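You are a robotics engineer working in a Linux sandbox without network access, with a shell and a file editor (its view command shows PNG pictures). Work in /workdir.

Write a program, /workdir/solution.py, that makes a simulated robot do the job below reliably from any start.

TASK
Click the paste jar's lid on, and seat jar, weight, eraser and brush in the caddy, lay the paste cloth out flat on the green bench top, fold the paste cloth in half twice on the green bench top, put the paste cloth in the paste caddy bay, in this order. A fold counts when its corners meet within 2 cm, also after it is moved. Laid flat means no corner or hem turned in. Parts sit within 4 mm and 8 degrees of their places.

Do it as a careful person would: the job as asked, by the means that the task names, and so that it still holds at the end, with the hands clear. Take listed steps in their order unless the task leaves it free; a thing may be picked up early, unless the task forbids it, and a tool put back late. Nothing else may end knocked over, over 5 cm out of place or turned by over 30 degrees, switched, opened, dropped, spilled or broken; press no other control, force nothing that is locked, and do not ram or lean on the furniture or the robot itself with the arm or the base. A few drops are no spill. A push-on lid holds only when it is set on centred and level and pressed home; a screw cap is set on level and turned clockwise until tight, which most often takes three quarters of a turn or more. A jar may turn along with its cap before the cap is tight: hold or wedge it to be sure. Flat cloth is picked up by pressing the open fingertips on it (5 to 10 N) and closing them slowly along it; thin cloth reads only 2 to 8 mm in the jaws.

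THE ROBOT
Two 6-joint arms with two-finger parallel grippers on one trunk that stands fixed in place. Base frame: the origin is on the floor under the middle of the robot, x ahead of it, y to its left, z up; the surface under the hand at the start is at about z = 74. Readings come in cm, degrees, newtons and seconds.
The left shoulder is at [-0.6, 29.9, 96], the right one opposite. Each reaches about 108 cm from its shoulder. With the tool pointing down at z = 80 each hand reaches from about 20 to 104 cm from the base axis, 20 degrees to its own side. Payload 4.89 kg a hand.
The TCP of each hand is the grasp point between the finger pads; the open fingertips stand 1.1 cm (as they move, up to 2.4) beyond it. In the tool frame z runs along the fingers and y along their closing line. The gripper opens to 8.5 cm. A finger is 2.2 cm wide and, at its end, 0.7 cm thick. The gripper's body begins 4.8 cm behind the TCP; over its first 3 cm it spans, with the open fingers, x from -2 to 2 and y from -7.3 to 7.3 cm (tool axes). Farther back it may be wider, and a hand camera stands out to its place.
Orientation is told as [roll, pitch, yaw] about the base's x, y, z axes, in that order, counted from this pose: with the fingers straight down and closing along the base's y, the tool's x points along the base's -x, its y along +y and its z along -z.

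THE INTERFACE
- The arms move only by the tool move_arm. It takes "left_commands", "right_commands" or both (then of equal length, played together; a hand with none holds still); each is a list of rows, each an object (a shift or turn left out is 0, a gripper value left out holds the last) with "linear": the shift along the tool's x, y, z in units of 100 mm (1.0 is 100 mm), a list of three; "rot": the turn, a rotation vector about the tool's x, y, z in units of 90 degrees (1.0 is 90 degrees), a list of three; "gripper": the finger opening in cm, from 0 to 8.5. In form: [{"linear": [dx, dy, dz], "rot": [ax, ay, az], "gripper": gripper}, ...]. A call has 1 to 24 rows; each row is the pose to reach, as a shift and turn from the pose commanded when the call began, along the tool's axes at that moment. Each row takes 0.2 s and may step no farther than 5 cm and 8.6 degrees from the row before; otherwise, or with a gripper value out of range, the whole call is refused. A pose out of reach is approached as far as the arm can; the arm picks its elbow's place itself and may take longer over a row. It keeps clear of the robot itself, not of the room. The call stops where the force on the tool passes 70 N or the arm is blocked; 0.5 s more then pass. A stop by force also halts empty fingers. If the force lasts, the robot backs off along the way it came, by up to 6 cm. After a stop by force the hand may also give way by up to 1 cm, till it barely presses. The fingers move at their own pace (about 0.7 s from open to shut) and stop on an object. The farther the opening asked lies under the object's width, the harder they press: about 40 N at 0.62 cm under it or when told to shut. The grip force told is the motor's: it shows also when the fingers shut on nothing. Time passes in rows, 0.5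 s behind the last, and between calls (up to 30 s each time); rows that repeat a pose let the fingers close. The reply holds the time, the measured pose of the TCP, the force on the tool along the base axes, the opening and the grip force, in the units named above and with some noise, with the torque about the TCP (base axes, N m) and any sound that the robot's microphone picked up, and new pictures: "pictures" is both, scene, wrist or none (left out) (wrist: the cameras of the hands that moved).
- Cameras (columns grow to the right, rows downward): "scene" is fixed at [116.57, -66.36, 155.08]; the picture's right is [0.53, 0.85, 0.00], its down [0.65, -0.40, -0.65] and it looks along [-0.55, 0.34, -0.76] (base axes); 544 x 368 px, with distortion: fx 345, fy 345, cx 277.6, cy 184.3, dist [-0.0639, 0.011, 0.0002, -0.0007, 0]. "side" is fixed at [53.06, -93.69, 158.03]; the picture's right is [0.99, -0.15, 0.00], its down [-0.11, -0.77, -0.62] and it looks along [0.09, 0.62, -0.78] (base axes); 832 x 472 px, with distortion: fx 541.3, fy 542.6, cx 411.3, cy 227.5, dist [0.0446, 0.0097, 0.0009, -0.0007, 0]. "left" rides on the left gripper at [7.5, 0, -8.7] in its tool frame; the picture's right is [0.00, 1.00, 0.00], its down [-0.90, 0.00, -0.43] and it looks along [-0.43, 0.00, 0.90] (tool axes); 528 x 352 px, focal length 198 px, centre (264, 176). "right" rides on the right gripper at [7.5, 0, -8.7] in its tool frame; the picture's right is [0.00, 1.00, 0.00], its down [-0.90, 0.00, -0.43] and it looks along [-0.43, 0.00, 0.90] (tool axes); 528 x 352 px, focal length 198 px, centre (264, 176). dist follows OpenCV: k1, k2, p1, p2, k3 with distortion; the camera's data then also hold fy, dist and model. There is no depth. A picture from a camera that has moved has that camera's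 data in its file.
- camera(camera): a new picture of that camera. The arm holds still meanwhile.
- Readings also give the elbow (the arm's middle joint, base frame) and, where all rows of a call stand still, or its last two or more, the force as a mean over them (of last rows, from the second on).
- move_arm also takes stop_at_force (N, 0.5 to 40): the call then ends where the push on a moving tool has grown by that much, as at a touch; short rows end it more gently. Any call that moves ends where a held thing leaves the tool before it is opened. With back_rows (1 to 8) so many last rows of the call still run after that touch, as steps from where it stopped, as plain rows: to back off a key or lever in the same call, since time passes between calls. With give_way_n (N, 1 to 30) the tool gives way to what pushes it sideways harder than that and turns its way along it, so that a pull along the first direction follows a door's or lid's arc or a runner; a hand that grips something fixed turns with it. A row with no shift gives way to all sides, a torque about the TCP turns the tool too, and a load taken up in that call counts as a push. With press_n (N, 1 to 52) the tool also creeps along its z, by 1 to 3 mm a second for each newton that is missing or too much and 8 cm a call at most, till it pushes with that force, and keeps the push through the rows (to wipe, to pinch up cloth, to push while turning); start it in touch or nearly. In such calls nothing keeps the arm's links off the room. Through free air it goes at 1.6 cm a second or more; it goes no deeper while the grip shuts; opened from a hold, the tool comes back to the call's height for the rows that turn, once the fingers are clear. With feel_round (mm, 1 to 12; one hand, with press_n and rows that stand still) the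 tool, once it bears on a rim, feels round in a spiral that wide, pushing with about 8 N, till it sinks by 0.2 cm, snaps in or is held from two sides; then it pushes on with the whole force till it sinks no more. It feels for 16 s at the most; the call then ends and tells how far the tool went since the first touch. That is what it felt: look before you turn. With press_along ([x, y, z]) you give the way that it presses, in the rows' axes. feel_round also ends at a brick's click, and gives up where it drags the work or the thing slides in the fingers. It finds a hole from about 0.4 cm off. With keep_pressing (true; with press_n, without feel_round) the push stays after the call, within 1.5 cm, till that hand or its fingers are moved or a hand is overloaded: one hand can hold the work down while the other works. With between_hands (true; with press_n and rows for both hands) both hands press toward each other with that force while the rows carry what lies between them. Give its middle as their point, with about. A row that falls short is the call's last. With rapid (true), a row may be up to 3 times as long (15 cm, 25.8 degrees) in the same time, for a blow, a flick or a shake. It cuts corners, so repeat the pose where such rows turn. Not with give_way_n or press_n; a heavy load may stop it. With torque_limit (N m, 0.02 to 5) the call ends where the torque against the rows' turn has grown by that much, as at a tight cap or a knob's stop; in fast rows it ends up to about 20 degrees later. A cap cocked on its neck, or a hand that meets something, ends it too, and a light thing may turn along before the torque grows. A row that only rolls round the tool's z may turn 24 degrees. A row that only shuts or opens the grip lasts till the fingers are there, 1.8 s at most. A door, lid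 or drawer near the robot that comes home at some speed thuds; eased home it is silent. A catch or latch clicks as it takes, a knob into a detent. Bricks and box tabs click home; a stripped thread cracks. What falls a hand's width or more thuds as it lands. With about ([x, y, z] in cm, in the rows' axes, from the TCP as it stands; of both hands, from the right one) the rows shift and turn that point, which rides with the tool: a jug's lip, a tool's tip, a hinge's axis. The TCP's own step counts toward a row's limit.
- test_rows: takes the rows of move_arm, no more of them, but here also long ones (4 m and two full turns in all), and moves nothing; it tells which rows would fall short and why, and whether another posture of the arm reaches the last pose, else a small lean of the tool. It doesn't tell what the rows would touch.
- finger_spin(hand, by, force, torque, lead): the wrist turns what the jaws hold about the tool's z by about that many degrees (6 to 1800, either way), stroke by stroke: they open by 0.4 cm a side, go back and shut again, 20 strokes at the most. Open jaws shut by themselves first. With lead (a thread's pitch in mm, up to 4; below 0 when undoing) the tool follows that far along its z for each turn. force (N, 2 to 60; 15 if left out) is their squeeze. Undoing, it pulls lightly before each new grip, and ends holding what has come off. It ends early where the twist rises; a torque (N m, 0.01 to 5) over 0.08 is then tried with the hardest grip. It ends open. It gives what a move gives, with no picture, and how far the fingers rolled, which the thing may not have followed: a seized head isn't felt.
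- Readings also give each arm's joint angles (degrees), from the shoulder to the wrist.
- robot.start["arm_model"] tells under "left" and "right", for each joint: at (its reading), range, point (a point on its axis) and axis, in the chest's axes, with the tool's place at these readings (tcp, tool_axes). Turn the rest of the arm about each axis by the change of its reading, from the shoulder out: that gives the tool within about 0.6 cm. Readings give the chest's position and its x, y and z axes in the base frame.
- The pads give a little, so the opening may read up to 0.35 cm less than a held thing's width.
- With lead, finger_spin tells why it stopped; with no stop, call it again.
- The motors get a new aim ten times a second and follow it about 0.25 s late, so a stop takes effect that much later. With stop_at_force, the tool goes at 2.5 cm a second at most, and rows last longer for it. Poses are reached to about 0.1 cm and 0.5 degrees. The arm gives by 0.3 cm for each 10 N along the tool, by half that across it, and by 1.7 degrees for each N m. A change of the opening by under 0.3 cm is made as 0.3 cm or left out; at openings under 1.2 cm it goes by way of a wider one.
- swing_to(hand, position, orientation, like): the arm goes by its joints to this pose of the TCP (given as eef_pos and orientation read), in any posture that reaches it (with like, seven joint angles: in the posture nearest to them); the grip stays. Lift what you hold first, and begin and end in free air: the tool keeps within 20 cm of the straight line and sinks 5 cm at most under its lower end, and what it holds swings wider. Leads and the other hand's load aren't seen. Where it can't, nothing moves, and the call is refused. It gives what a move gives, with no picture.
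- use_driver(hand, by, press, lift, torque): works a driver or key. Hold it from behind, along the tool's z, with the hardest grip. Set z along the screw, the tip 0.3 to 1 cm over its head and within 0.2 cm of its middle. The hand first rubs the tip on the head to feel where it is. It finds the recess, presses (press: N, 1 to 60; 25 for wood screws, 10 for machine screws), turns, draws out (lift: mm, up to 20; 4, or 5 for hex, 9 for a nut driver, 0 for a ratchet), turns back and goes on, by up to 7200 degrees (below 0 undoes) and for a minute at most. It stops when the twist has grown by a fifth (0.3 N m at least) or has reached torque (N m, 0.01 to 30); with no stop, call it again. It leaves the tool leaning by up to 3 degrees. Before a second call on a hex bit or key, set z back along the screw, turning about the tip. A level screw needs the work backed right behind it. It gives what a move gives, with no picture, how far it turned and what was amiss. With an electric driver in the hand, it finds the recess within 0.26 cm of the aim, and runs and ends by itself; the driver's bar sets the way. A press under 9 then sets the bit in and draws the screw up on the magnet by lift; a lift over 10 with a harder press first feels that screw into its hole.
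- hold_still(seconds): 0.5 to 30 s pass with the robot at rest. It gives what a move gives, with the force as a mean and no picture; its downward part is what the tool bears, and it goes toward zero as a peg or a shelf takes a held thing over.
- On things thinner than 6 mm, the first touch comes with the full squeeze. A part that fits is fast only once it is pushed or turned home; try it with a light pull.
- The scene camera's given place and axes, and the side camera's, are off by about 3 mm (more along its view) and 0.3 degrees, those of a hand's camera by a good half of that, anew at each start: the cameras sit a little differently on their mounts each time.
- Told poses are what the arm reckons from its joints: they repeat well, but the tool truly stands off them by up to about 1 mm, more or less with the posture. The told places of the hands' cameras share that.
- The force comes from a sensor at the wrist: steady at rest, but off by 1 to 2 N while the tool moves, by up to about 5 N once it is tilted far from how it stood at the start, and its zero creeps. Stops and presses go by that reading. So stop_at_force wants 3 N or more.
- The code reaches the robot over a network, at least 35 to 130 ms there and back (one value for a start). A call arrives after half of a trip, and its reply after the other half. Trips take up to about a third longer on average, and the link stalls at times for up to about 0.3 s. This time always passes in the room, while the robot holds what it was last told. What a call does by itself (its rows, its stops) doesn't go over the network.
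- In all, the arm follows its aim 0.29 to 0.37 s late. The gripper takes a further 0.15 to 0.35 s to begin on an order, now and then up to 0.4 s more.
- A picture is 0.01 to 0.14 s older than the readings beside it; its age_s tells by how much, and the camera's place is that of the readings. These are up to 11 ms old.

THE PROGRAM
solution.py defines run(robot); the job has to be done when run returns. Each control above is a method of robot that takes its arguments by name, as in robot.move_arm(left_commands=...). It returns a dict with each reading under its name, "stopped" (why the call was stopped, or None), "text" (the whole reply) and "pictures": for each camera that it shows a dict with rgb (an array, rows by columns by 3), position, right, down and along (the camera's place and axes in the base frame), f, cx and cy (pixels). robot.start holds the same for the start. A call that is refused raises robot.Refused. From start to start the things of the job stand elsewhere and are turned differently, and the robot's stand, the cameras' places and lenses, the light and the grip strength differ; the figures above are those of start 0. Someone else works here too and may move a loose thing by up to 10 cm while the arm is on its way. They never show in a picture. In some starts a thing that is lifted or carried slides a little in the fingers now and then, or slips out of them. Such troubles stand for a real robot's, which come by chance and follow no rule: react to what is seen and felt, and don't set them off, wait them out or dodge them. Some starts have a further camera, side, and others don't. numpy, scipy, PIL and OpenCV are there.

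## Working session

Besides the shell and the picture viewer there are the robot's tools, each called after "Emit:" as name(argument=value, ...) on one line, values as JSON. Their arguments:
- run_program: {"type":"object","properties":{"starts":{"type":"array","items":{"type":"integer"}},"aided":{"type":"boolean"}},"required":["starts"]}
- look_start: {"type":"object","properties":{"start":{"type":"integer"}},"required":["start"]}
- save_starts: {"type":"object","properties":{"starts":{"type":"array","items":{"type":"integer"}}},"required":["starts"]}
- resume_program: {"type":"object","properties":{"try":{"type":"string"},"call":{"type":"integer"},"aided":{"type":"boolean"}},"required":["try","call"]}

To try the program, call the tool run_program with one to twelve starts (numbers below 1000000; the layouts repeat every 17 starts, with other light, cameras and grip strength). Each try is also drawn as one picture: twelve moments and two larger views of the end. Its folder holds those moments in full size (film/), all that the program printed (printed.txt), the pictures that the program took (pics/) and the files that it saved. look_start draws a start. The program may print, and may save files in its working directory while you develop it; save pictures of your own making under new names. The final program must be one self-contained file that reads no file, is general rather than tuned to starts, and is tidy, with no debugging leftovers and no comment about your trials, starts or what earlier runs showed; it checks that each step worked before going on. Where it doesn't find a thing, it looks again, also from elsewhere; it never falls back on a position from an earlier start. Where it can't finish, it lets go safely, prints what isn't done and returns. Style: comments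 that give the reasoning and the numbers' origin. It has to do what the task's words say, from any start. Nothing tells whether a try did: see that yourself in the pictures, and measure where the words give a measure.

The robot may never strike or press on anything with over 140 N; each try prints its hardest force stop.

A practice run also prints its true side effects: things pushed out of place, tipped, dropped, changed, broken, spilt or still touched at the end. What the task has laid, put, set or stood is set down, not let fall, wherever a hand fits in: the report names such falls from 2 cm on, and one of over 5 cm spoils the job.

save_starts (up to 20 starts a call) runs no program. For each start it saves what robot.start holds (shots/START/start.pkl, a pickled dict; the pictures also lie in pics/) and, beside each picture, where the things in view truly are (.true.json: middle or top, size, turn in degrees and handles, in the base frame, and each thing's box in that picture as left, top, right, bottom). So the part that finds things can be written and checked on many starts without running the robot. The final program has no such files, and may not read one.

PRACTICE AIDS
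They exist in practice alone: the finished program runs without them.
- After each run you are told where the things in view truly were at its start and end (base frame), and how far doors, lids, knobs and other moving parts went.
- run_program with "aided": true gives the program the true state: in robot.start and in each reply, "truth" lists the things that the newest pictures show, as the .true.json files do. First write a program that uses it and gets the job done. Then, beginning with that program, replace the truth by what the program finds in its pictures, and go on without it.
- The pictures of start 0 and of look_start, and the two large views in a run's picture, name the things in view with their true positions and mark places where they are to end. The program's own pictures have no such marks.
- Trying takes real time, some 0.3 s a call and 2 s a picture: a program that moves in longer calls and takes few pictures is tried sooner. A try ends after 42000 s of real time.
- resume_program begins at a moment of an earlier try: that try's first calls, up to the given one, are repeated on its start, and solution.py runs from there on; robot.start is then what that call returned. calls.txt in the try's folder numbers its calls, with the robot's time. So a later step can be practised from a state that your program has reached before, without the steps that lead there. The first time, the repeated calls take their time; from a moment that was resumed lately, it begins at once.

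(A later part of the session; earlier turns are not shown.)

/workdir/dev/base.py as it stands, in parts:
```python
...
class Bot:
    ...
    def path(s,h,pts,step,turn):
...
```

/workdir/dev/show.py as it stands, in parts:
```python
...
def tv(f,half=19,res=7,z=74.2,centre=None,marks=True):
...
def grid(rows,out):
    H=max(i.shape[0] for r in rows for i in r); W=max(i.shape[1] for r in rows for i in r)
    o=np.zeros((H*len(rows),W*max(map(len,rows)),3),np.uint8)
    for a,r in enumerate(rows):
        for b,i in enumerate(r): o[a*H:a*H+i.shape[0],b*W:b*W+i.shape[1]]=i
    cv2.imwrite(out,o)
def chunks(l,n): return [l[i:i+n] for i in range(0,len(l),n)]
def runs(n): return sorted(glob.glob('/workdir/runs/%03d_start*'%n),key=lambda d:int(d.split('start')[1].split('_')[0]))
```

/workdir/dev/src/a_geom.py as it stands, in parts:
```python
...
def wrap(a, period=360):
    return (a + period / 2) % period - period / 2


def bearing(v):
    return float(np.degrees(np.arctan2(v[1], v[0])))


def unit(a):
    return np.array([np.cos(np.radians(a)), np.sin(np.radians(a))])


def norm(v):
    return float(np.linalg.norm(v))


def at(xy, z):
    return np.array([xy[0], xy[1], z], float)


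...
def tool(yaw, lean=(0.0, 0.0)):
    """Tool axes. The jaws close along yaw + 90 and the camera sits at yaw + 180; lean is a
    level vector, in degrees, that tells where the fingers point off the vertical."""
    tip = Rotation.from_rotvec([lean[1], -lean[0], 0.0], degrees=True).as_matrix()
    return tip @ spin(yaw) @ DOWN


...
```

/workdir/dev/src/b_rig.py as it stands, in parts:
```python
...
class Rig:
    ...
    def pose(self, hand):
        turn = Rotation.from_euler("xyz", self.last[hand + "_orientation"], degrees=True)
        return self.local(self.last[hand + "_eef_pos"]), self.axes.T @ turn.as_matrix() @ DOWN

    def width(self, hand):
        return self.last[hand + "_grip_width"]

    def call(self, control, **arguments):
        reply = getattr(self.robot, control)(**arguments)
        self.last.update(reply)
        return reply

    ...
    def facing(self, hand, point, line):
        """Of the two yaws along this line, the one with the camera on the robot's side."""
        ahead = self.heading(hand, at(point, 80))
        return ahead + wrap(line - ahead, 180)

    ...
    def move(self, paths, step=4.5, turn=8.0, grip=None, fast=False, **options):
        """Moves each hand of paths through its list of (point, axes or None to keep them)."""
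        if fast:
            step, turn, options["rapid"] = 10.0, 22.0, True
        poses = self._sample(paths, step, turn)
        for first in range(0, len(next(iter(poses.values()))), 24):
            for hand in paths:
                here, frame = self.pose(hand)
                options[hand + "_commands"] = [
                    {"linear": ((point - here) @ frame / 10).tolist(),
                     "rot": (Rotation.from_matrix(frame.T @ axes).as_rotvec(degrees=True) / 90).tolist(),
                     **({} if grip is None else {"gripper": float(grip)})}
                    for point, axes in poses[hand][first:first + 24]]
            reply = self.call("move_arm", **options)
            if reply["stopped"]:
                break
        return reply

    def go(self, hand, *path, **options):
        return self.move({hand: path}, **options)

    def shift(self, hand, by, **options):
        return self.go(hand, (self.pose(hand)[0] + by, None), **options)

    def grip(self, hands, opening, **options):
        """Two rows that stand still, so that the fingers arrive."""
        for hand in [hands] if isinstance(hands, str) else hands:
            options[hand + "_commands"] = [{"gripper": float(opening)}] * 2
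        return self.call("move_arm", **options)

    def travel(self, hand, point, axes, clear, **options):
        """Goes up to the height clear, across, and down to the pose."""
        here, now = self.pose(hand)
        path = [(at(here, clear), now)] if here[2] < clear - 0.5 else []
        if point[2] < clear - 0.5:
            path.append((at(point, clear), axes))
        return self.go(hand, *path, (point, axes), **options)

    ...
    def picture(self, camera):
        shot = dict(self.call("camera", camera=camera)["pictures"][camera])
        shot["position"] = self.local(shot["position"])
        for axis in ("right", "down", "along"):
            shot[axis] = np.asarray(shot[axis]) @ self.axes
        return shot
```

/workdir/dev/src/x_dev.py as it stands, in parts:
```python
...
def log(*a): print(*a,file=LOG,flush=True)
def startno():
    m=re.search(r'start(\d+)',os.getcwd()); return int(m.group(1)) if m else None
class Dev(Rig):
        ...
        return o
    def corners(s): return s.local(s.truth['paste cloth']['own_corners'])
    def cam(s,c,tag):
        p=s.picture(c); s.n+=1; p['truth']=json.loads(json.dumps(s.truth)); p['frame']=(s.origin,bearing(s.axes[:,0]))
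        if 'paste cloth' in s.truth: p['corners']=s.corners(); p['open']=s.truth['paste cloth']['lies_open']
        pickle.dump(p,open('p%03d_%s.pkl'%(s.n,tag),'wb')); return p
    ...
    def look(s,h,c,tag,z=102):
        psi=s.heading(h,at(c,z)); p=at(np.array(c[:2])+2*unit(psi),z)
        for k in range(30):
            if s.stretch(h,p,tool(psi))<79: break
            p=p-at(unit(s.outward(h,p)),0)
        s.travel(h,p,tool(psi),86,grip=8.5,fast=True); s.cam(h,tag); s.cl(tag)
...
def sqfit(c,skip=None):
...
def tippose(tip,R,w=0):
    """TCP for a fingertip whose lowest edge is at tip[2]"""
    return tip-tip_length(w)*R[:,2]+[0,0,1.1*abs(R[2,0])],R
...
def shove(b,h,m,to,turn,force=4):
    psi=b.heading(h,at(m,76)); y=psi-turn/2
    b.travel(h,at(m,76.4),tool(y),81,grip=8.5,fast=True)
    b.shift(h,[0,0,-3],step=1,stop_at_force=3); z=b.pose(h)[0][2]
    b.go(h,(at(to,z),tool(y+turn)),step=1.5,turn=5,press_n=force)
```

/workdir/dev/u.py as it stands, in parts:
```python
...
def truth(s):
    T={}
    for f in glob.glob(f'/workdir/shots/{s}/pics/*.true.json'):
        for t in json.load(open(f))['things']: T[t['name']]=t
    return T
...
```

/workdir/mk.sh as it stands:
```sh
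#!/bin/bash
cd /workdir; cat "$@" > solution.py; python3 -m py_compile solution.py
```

```bash
cd /workdir; for s in 0 12 19 1; do echo == $s; cut -c1-170 runs/008_start$s/log.txt | head -32; done; python3 -c "
import sys; sys.path.insert(0,'dev')
from show import *
rows=[]
for d in runs(8):
    r=[]
    for t in ('laid','shoved','fold1'):
        fs=sorted(glob.glob(d+'/p*_%s.pkl'%t))
        if fs: r.append(tv(fs[-1],half=19,res=6))
    while len(r)<3: r.append(np.zeros((10,10,3),np.uint8))
    rows+=r
grid(chunks(rows,6),'dev/m1.png')
"
```

```text
== 0
tray t 3.6 cloth [[-2.8, -28.3, 0.5], [-3.9, -44.2, 0.5], [2.4, -43.4, 2.0], [11.2, -32.5, 0.1]] 0.38 79.1
tray t 7.2 right [-11.14 -28.27  77.33] 92 [0. 0.] F [-0.5, 0.0, 0.4] w 0.32
tray2 t 13.6 cloth [[5.4, -28.3, 0.5], [4.3, -44.2, 0.5], [10.9, -43.6, 1.9], [19.2, -32.2, 0.1]] 0.39 79.1
pinch w3.0 t 18.9 right [  5.6  -42.58  76.93] 52 [0. 0.] F [-1.3, 1.6, 7.2] w 0.0
pinch w3.6 t 25.7 right [  5.81 -42.26  76.94] 52 [-0.  0.] F [-1.4, 1.1, 8.7] w 0.23
laid t 41.7 cloth [[-27.2, -45.3, 1.2], [-8.6, -35.9, 3.8], [-22.5, -48.9, 0.2], [-34.4, -28.3, 1.1]] 0.45 77.8
square [-27.1 -46.7] -171 36 [17.8 32.3 13.8  4.6]
shoved t 49.1 cloth [[-22.4, -37.1, 1.3], [-7.2, -35.2, 1.6], [-18.0, -40.4, 0.6], [-27.0, -19.5, 1.8]] 0.32 78.4
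square [-22.  -38.2] -176 41 [17.4 24.7 14.   3.9]
shoved t 56.4 cloth [[-22.5, -37.2, 1.2], [-7.8, -35.5, 2.0], [-17.7, -40.1, 0.4], [-27.4, -19.7, 1.8]] 0.31 78.4
pinch w2.5 t 63.2 left [-27.14 -21.65  76.67] -84 [ 0. -0.] F [-0.9, 1.3, 6.0] w 0.13
pinch w2.5 t 69.9 right [-19.69 -40.48  76.56] 6 [-0.  0.] F [0.2, 0.7, 3.8] w 0.0
pinch w3.0 t 76.2 right [-19.95 -41.35  76.57] 6 [-0. -0.] F [-0.5, 1.5, 6.2] w 0.0
pinch w3.5 t 82.4 right [-20.77 -41.93  76.37] 6 [0. 0.] F [-0.3, 1.1, 4.9] w 0.0
left end lean [0. 0.]
right end lean [0. 0.]
  SHORT 88.2 left hand out of reach, approached as far as the arm can: row 17 (row 17: the arm would meet the other arm; short by 1.5 cm and 4.0 degrees)
held t 88.2 cloth [[-22.9, -44.8, 0.5], [-10.0, -33.9, 1.7], [-16.4, -43.0, 0.2], [-37.1, -38.8, 4.8]] 0.3 78.8
 t 88.2 left [-38.1  -39.03  80.22] -168 [0. 0.] F [-0.2, -0.2, 0.0] w 0.13
 t 88.2 right [-22.53 -55.01  79.11] 94 [0. 0.] F [-0.1, 0.2, 0.2] w 2.48
fold1 t 95.5 cloth [[-22.9, -44.8, 0.5], [-10.0, -33.9, 1.7], [-16.5, -42.9, 0.4], [-35.9, -34.0, -4.9]] 0.33 77.9
FOLD1 [17.7, 11.1] [[-12.9, 10.8, -5.4], [-6.4, -9.0, -1.3]]
  STOP 97.7 stopped in row 6 (right hand): the force on the tool passed its limit at 70 N (the readings are from after the stop); the commanded pose is now the me
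pinch w3.0 t 100.2 right [-15.84 -32.78  78.76] 93 [-1. -0.] F [0.0, 0.4, 0.1] w 0.0
pinch w4.0 t 105.8 right [-15.08 -32.61  79.42] 94 [2. 0.] F [2.4, 1.9, 10.9] w 0.0
held2 t 110.6 cloth [[-22.8, -44.9, 0.5], [-9.9, -34.2, 2.4], [-16.5, -42.9, 0.4], [-35.3, -34.3, -5.4]] 0.33 77.7
fold2 t 114.9 cloth [[-22.9, -44.8, 0.5], [-9.9, -34.2, 2.4], [-16.5, -42.9, 0.4], [-35.4, -34.3, -5.4]] 0.34 77.8
FOLD2 26.7
== 12
tray t 2.2 cloth [[-2.6, -29.1, 0.5], [-4.0, -44.1, 0.5], [2.3, -43.1, 2.0], [9.5, -31.7, 1.5]] 0.38 79.1
tray t 5.7 right [-10.57 -28.97  77.19] 92 [ 0. -0.] F [0.2, 0.2, 0.7] w 0.27
tray2 t 11.6 cloth [[4.9, -28.9, 0.5], [3.5, -44.1, 0.5], [10.1, -43.1, 2.0], [17.4, -31.5, 1.6]] 0.37 79.1
pinch w3.0 t 16.9 right [  5.36 -41.97  76.96] 52 [1. 0.] F [0.5, 0.0, 8.4] w 0.08
pinch w3.6 t 23.7 right [  5.53 -41.62  76.96] 52 [0. 0.] F [0.7, 1.0, 8.7] w 0.19
laid t 39.2 cloth [[-29.3, -32.7, 0.2], [-6.3, -36.0, 3.9], [-18.3, -55.9, 0.5], [-34.6, -43.1, -6.9]] 0.74 77.9
square [-21.8 -42. ] 109 -64 [7.7 1.3 3.6 6.1]
shoved t 47.5 cloth [[-19.6, -27.4, 0.3], [-5.8, -43.1, 4.1], [-28.5, -47.7, 0.2], [-29.5, -29.9, 3.7]] 0.6 79.0
square [-20.8 -38. ] 60 -15 [9.  3.8 5.6 6.6]
shoved t 53.6 cloth [[-16.8, -27.2, 0.4], [-5.1, -44.0, 4.2], [-28.0, -45.5, 0.2], [-24.0, -33.5, 1.3]] 0.56 78.4
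pinch w2.5 t 60.9 left [-23.07 -34.08  76.8 ] -34 [ 19. -12.] F [0.7, 1.0, 6.7] w 0.08
pinch w3.0 t 68.1 left [-23.26 -34.68  76.87] -34 [ 17. -11.] F [1.1, 0.6, 7.2] w 0.11
  SHORT 71.0 right hand out of reach, approached as far as the arm can: row 3 (row 3: the arm would meet the other arm; short by 3.1 cm and 6.0 degrees)
  SHORT 71.9 right hand out of reach, approached as far as the arm can: row 1 (row 1: the arm would meet the other arm; short by 0.9 cm and 0.0 degrees)
  SHORT 73.5 right hand out of reach, approached as far as the arm can: row 2 (row 2: the arm would meet the robot's body; short by 0.0 cm and 0.0 degrees)
pinch w2.5 t 73.5 right [-17.89 -29.49  84.96] 50 [ 0. -0.] F [-0.1, -0.1, 0.6] w 0.0
  SHORT 75.0 right hand out of reach, approached as far as the arm can: row 1 (row 1: the arm would meet the other arm; short by 2.6 cm and 0.0 degrees)
  SHORT 76.7 right hand out of reach, approached as far as the arm can: row 1 (row 1: the arm would meet the other arm; short by 2.9 cm and 6.0 degrees)
  SHORT 77.6 right hand out of reach, approached as far as the arm can: row 1 (row 1: the arm would meet the other arm; short by 1.0 cm and 0.0 degrees)
  SHORT 79.3 right hand out of reach, approached as far as the arm can: row 2 (row 2: the arm would meet the robot's body; short by 0.0 cm and 0.0 degrees)
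pinch w3.0 t 79.3 right [-17.85 -29.48  84.8 ] 50 [ 0. -0.] F [-0.1, -0.2, 0.3] w 0.0
  SHORT 80.9 right hand out of reach, approached as far as the arm can: row 1 (row 1: the arm would meet the other arm; short by 2.5 cm and 0.0 degrees)
  SHORT 82.5 right hand out of reach, approached as far as the arm can: row 1 (row 1: the arm would meet the other arm; short by 2.8 cm and 6.0 degrees)
  SHORT 83.4 right hand out of reach, approached as far as the arm can: row 1 (row 1: the arm would meet the other arm; short by 1.0 cm and 0.0 degrees)
  SHORT 84.9 right hand out of reach, approached as far as the arm can: row 2 (row 2: the arm would meet the robot's body; short by 0.0 cm and 0.0 degrees)
pinch w3.5 t 84.9 right [-17.85 -29.48  84.8 ] 50 [ 0. -0.] F [0.0, -0.1, 0.5] w 0.0
  SHORT 86.5 right hand out of reach, approached as far as the arm can: row 1 (row 1: the arm would meet the other arm; short by 2.4 cm and 0.0 degrees)
left end lean [ 28. -16.]
right end lean [0. 0.]
  SHORT 87.5 left hand out of reach, approached as far as the arm can: row 1 (row 1: the arm would meet the other arm; short by 0.9 cm and 0.0 degrees)
held t 87.5 cloth [[-17.0, -26.7, 0.4], [-4.9, -44.0, 4.1], [-28.1, -46.7, 0.3], [-24.5, -33.9, 0.5]] 0.58 78.1
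 t 87.5 left [-23.33 -34.66  77.54] -34 [ 17. -11.] F [1.0, 0.2, -0.1] w 0.11
== 19
tray t 2.7 cloth [[-2.1, -29.4, 0.5], [-4.4, -43.9, 0.5], [6.3, -44.9, 2.4], [11.0, -30.9, 1.8]] 0.42 79.0
pinch w2.5 t 7.1 right [ -2.16 -41.35  76.95] -38 [2. 1.] F [-0.6, -0.1, 6.6] w 0.0
pinch w3.1 t 12.8 right [ -2.13 -41.01  76.94] -38 [2. 1.] F [-0.9, 0.0, 6.3] w 0.0
pinch w3.7 t 19.4 right [ -2.   -40.77  76.95] -38 [4. 2.] F [-0.8, -0.2, 8.3] w 0.0
laid t 35.9 cloth [[-2.0, -29.2, 0.5], [-3.8, -43.4, 0.5], [6.1, -44.8, 2.2], [11.3, -30.8, 1.5]] 0.42 79.0
square [ -0.  -37.8] 119 106 [ 9.5 12.   8.8  4.4]
  SHORT 38.0 right hand out of reach, approached as far as the arm can: row 4 (row 4: joint 3 at its end (1 is at the shoulder); short by 4.1 cm and 5.0 degrees)
shoved t 46.8 cloth [[-2.0, -29.2, 0.5], [-3.8, -43.4, 0.5], [6.1, -44.8, 2.2], [11.3, -30.8, 1.5]] 0.42 79.0
square [ -0.  -37.8] 119 16 [ 9.5 12.   8.8  4.4]
  SHORT 48.9 right hand out of reach, approached as far as the arm can: row 4 (row 4: joint 3 at its end (1 is at the shoulder); short by 3.9 cm and 1.0 degrees)
shoved t 56.3 cloth [[-2.0, -29.2, 0.5], [-3.8, -43.4, 0.5], [6.1, -44.8, 2.2], [11.3, -30.8, 1.5]] 0.42 79.0
pinch w2.5 t 62.1 left [ -0.99 -30.96  77.  ] -61 [ 0. -0.] F [-0.7, 0.3, 6.6] w 0.16
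  STOP 65.0 stopped in row 6 (left hand): the force on the tool passed its limit at 156 N (the readings are from after the stop) (hand on the other arm); the comm
pinch w2.5 t 68.9 right [  4.88 -36.02  82.95] 28 [44. 27.] F [1.1, 4.5, -2.3] w 0.0
  STOP 72.0 stopped in row 3 (right hand): the force on the tool passed its limit at 81 N (the readings are from after the stop) (hand on the other arm); the comm
pinch w3.0 t 74.3 right [ 10.59 -32.86  80.8 ] 28 [50. 29.] F [1.0, 5.0, -1.4] w 0.0
  SHORT 75.8 right hand out of reach, approached as far as the arm can: row 1 (row 1: joint 3 at its end (1 is at the shoulder); short by 0.5 cm and 0.0 degrees)
  SHORT 78.3 right hand out of reach, approached as far as the arm can: row 2 (row 2: joint 3 at its end (1 is at the shoulder); short by 1.0 cm and 0.0 degrees)
pinch w3.5 t 80.2 right [  9.9  -29.88  78.04] 29 [50. 30.] F [1.9, 4.6, 6.9] w 0.16
left end lean [ 3. 23.]
right end lean [15. 30.]
  STOP 84.2 stopped in row 13 (right hand): the held thing left the tool; the commanded pose is now the measured one
held t 84.2 cloth [[-8.0, -40.1, 2.4], [-15.9, -40.9, 1.0], [3.8, -48.8, 0.8], [0.6, -37.6, 0.9]] 0.35 84.8
 t 84.2 left [ -7.79 -38.68  86.28] -89 [-0. 10.] F [-0.3, 0.4, 0.5] w 0.16
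 t 84.2 right [  9.17 -42.21  86.18] 57 [28. 30.] F [1.1, 3.7, -1.5] w 0.0
fold1 t 91.2 cloth [[-7.5, -39.8, 1.7], [-15.9, -40.9, 1.0], [4.3, -48.5, 0.1], [0.6, -37.6, 1.0]] 0.38 80.8
FOLD1 [8.5, 11.5] [[8.4, 1.1, 0.7], [-3.7, 10.9, 0.9]]
pinch w7.0 t 97.6 right [  1.09 -36.87  77.56] -11 [20. -4.] F [0.0, 0.9, 7.9] w 0.24
  SHORT 98.6 right hand out of reach, approached as far as the arm can: row 2 (row 2: joint 3 at its end (1 is at the shoulder); short by 0.3 cm and 5.0 degrees)
held2 t 98.6 cloth [[-6.7, -38.4, 1.6], [-14.6, -41.5, 1.2], [3.6, -46.2, 0.1], [-1.3, -38.4, 1.1]] 0.3 80.7
fold2 t 103.1 cloth [[-7.4, -39.1, 1.4], [-15.7, -40.5, 1.0], [4.1, -49.2, 0.1], [-0.3, -37.5, 0.9]] 0.39 80.2
FOLD2 21.6
== 1
tray t 3.4 cloth [[-2.9, -28.5, 0.5], [-4.0, -44.0, 0.5], [4.3, -44.9, 2.6], [11.4, -31.5, 0.1]] 0.38 79.0
pinch w3.0 t 12.0 right [ -2.54 -42.4   76.98] 52 [ 0. -0.] F [-0.9, -0.5, 8.3] w 0.14
pinch w3.6 t 23.1 right [ -2.42 -42.1   77.02] 52 [0. 0.] F [1.1, 0.2, 8.0] w 0.24
laid t 38.6 cloth [[-27.6, -56.5, 0.1], [-3.8, -59.7, 1.5], [-20.1, -48.9, 0.1], [-33.6, -69.1, -2.4]] 0.5 76.4
square [-27.5 -52.3] -177 -138 [17.8 35.2 10.6  7.3]
shoved t 51.4 cloth [[-29.8, -60.6, 0.1], [-7.8, -64.3, 1.5], [-21.1, -63.1, 4.3], [-34.2, -70.5, -5.6]] 0.37 78.3
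square [-25.4 -59.6] 150 -15 [14.7 21.8 12.2  4.4]
shoved t 57.6 cloth [[-23.5, -60.8, 0.1], [-3.0, -71.1, 1.5], [-12.9, -61.6, 0.6], [-33.6, -67.8, -1.9]] 0.43 77.2
  SHORT 59.5 left hand out of reach, approached as far as the arm can: row 6 (row 6: the arm would meet the other arm; short by 6.7 cm and 4.0 degrees)
pinch w2.5 t 64.1 left [-23.38 -55.97  80.07] -32 [0. 0.] F [0.0, 0.1, 0.7] w 0.0
  SHORT 65.2 left hand out of reach, approached as far as the arm can: row 2 (row 2: the arm would meet the other arm; short by 2.7 cm and 0.0 degrees)
  SHORT 66.8 left hand out of reach, approached as far as the arm can: row 1 (row 1: the arm would meet the other arm; short by 2.3 cm and 0.0 degrees)
pinch w3.0 t 70.8 left [-22.55 -59.41  76.56] -32 [ 0. -0.] F [-0.8, 0.5, 6.7] w 0.0
  SHORT 73.9 left hand out of reach, approached as far as the arm can: row 1 (row 1: the arm would meet the other arm; short by 2.7 cm and 0.0 degrees)
pinch w3.5 t 78.5 left [-21.73 -61.99  76.76] -32 [ 0. -0.] F [0.5, -0.6, 6.1] w 0.17
  SHORT 81.0 right hand out of reach, approached as far as the arm can: row 1 (row 1: the arm would meet the other arm; short by 5.6 cm and 10.0 degrees)
  SHORT 81.9 right hand out of reach, approached as far as the arm can: row 1 (row 1: the arm would meet the other arm; short by 1.0 cm and 0.0 degrees)
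  SHORT 83.4 right hand out of reach, approached as far as the arm can: row 2 (row 2: the arm would meet the robot's body; short by 0.0 cm and 0.0 degrees)
pinch w2.5 t 83.4 right [-14.56 -62.11  99.32] 13 [0. 1.] F [0.2, -0.4, -0.2] w 0.0
  SHORT 84.9 right hand out of reach, approached as far as the arm can: row 1 (row 1: the arm would meet the other arm; short by 4.2 cm and 0.0 degrees)
  SHORT 86.5 right hand out of reach, approached as far as the arm can: row 1 (row 1: the arm would meet the other arm; short by 7.8 cm and 14.0 degrees)
  SHORT 87.3 right hand out of reach, approached as far as the arm can: row 1 (row 1: the arm would meet the other arm; short by 1.0 cm and 0.0 degrees)
  SHORT 89.0 right hand out of reach, approached as far as the arm can: row 2 (row 2: the arm would meet the robot's body; short by 0.0 cm and 0.0 degrees)
pinch w3.0 t 89.0 right [-14.56 -62.11  99.32] 13 [0. 1.] F [0.2, -0.4, -0.2] w 0.0
  SHORT 90.5 right hand out of reach, approached as far as the arm can: row 1 (row 1: the arm would meet the other arm; short by 4.2 cm and 0.0 degrees)
  SHORT 92.0 right hand out of reach, approached as far as the arm can: row 1 (row 1: the arm would meet the other arm; short by 7.8 cm and 14.0 degrees)
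  SHORT 92.9 right hand out of reach, approached as far as the arm can: row 1 (row 1: the arm would meet the other arm; short by 1.0 cm and 0.0 degrees)
  SHORT 94.4 right hand out of reach, approached as far as the arm can: row 2 (row 2: the arm would meet the robot's body; short by 0.0 cm and 0.0 degrees)
pinch w3.5 t 94.4 right [-14.56 -62.11  99.32] 13 [0. 1.] F [0.5, -0.3, -0.3] w 0.0
  SHORT 96.1 right hand out of reach, approached as far as the arm can: row 1 (row 1: the arm would meet the other arm; short by 4.2 cm and 0.0 degrees)
left end lean [ 8. 14.]
right end lean [ 0. 25.]
```

View /workdir/dev/m1.png

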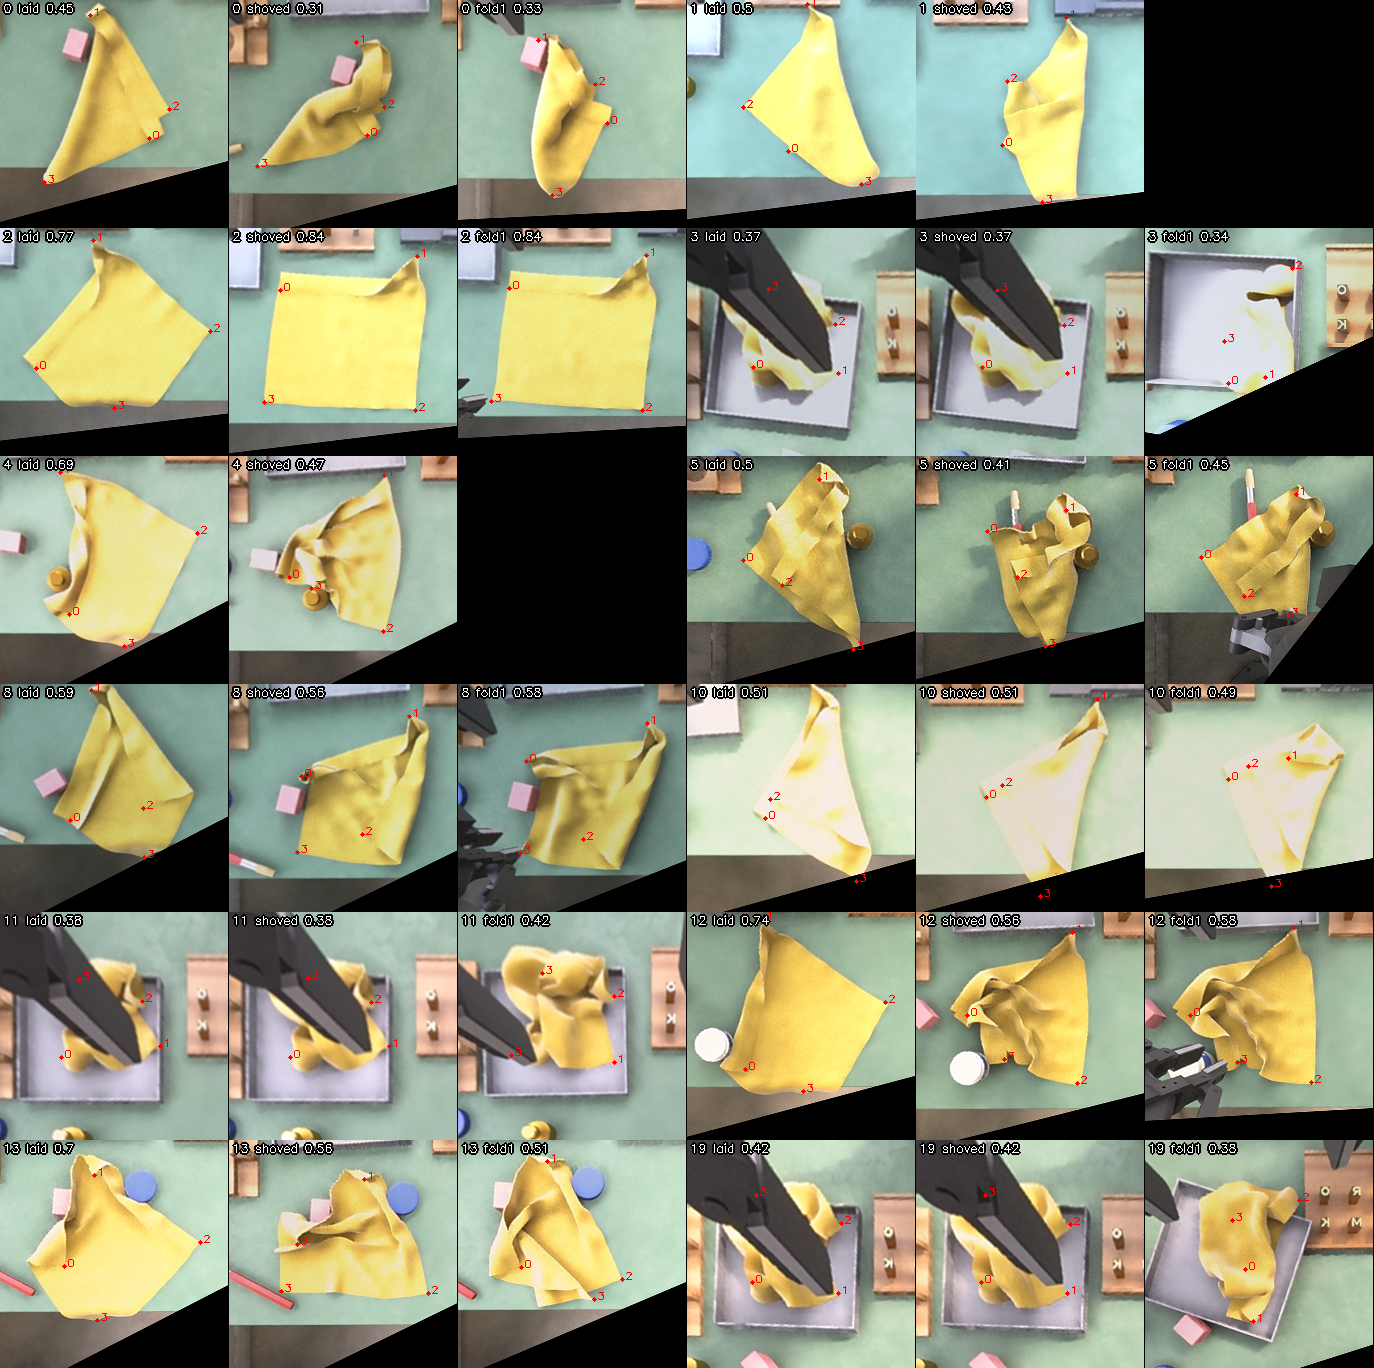

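```bash
cd /workdir
cat > dev/e3.py <<'E'
STARTS=[4,21,55,72,89,123,140,174]
VAR=[('X',2,0,3),('X',2.5,0,4),('X',3,0,4),('X',3,0,5),('X',4,0,6),('D',3.3,0,3),('D',3.6,0,4.5),('D',4.4,0,6),('E',2.6,1.2,3),('E',3.2,1.2,4.5),('E',4,1.3,6),('X',2,0,2)]
def pinch2(b,h,g,yaw,w,slow,z=74.2,force=7):
    R=tool(yaw)
    b.travel(h,*tippose(at(g,z+.6),R,w),z+6,grip=w,fast=True)
    b.shift(h,[0,0,-2],step=1,stop_at_force=4)
    ws=(list(np.arange(w,1.4,-.4)) if slow else [])+[0,0]
    b.call('move_arm',**{h+'_commands':[{'gripper':float(x)} for x in ws]},press_n=force)
    return b.width(h)
def unpinch(b,h,w,force,slow):
    b.shift(h,[0,0,-3],step=1,stop_at_force=3)
    ws=(list(np.arange(1.5,w,.5)) if slow else [])+[w,w]
    b.call('move_arm',**{h+'_commands':[{'gripper':float(x)} for x in ws]},press_n=force)
def run(robot):
    b=Dev(robot); t0=time.time(); h='right'; k=STARTS.index(startno())
    c=b.corners(); p=c[1][:2]+[2.0,2.6]
    for w in(2.5,3.5,4.5):
        r=pinch2(b,h,p,-38,w,0,74.6,8); log('tray',w,r)
        if r>.08: break
        b.go(h,(at(p,82),None),grip=w)
    R=tool(-125)
    b.go(h,(at(p,112),None),([-17,-95,112],R),([-39,-100,112],R),step=4.8)
    b.go(h,([-39,-100,79],None),([-30,-98,78],None),([-8,-93,77.5],None),step=3)
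    b.grip(h,3); b.look(h,b.corners().mean(0),'laid')
    _,m,a,Q,e=sqfit(b.corners(),1); shove(b,h,m,np.array([-18.,-92]),1.1*wrap(-45-bearing(Q[1]-m))); b.look(h,[-18,-92],'sq')
    for n in range(18):
        i=[0,3,2][n%3]; v=VAR[(k*5+n+n//12)%12]; slow=(k+n//3)%2; force=[6,9][(k//2+n//6)%2]
        _,m,a,Q,e=sqfit(b.corners(),1); c0=b.corners(); dg=bearing(m-Q[i]); o0=b.truth['paste cloth']['lies_open']
        if v[0]=='E': g=c0[i][:2]+v[1]*unit(dg+45)+v[2]*unit(dg-45); yaw=dg-45
        else: g=c0[i][:2]+v[1]*unit(dg); yaw=dg+(0 if v[0]=='X' else 90)
        w0=pinch2(b,h,g,b.facing(h,g,yaw),v[3],slow,force=force); p=b.pose(h)[0]
        b.shift(h,[0,0,3.5],step=2); w1=b.width(h); b.picture(h); c1=b.corners(); b.shift(h,[0,0,-2.8])
        uf=[2,4][n//3%2]; unpinch(b,h,v[3]+[0,.7][k%2],uf,n//6%2); b.shift(h,[0,0,9],fast=True); b.cam(h,'%s_%.1f_%.1f_%.1f'%v); c2=b.corners()
        log('TRIAL',json.dumps(dict(v=v,i=i,slow=slow,force=force,w0=w0,w1=w1,lift=round(c1[i][2]-74,1),z0=round(c0[i][2]-74,1),e0=round(e[i],1),moved=round(norm(c2[i]-c0[i]),1),z2=round(c2[i][2]-74,1),e2=round(sqfit(c2,1)[4][i],1),uf=uf,us=n//6%2,ex=k%2,dopen=round(b.truth['paste cloth']['lies_open']-o0,2))))
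    b.look(h,[-18,-92],'end'); print(time.time()-t0)
E
./mk.sh dev/src/a_geom.py dev/src/b_rig.py dev/src/x_dev.py dev/e3.py
```

```text
(no output)
```

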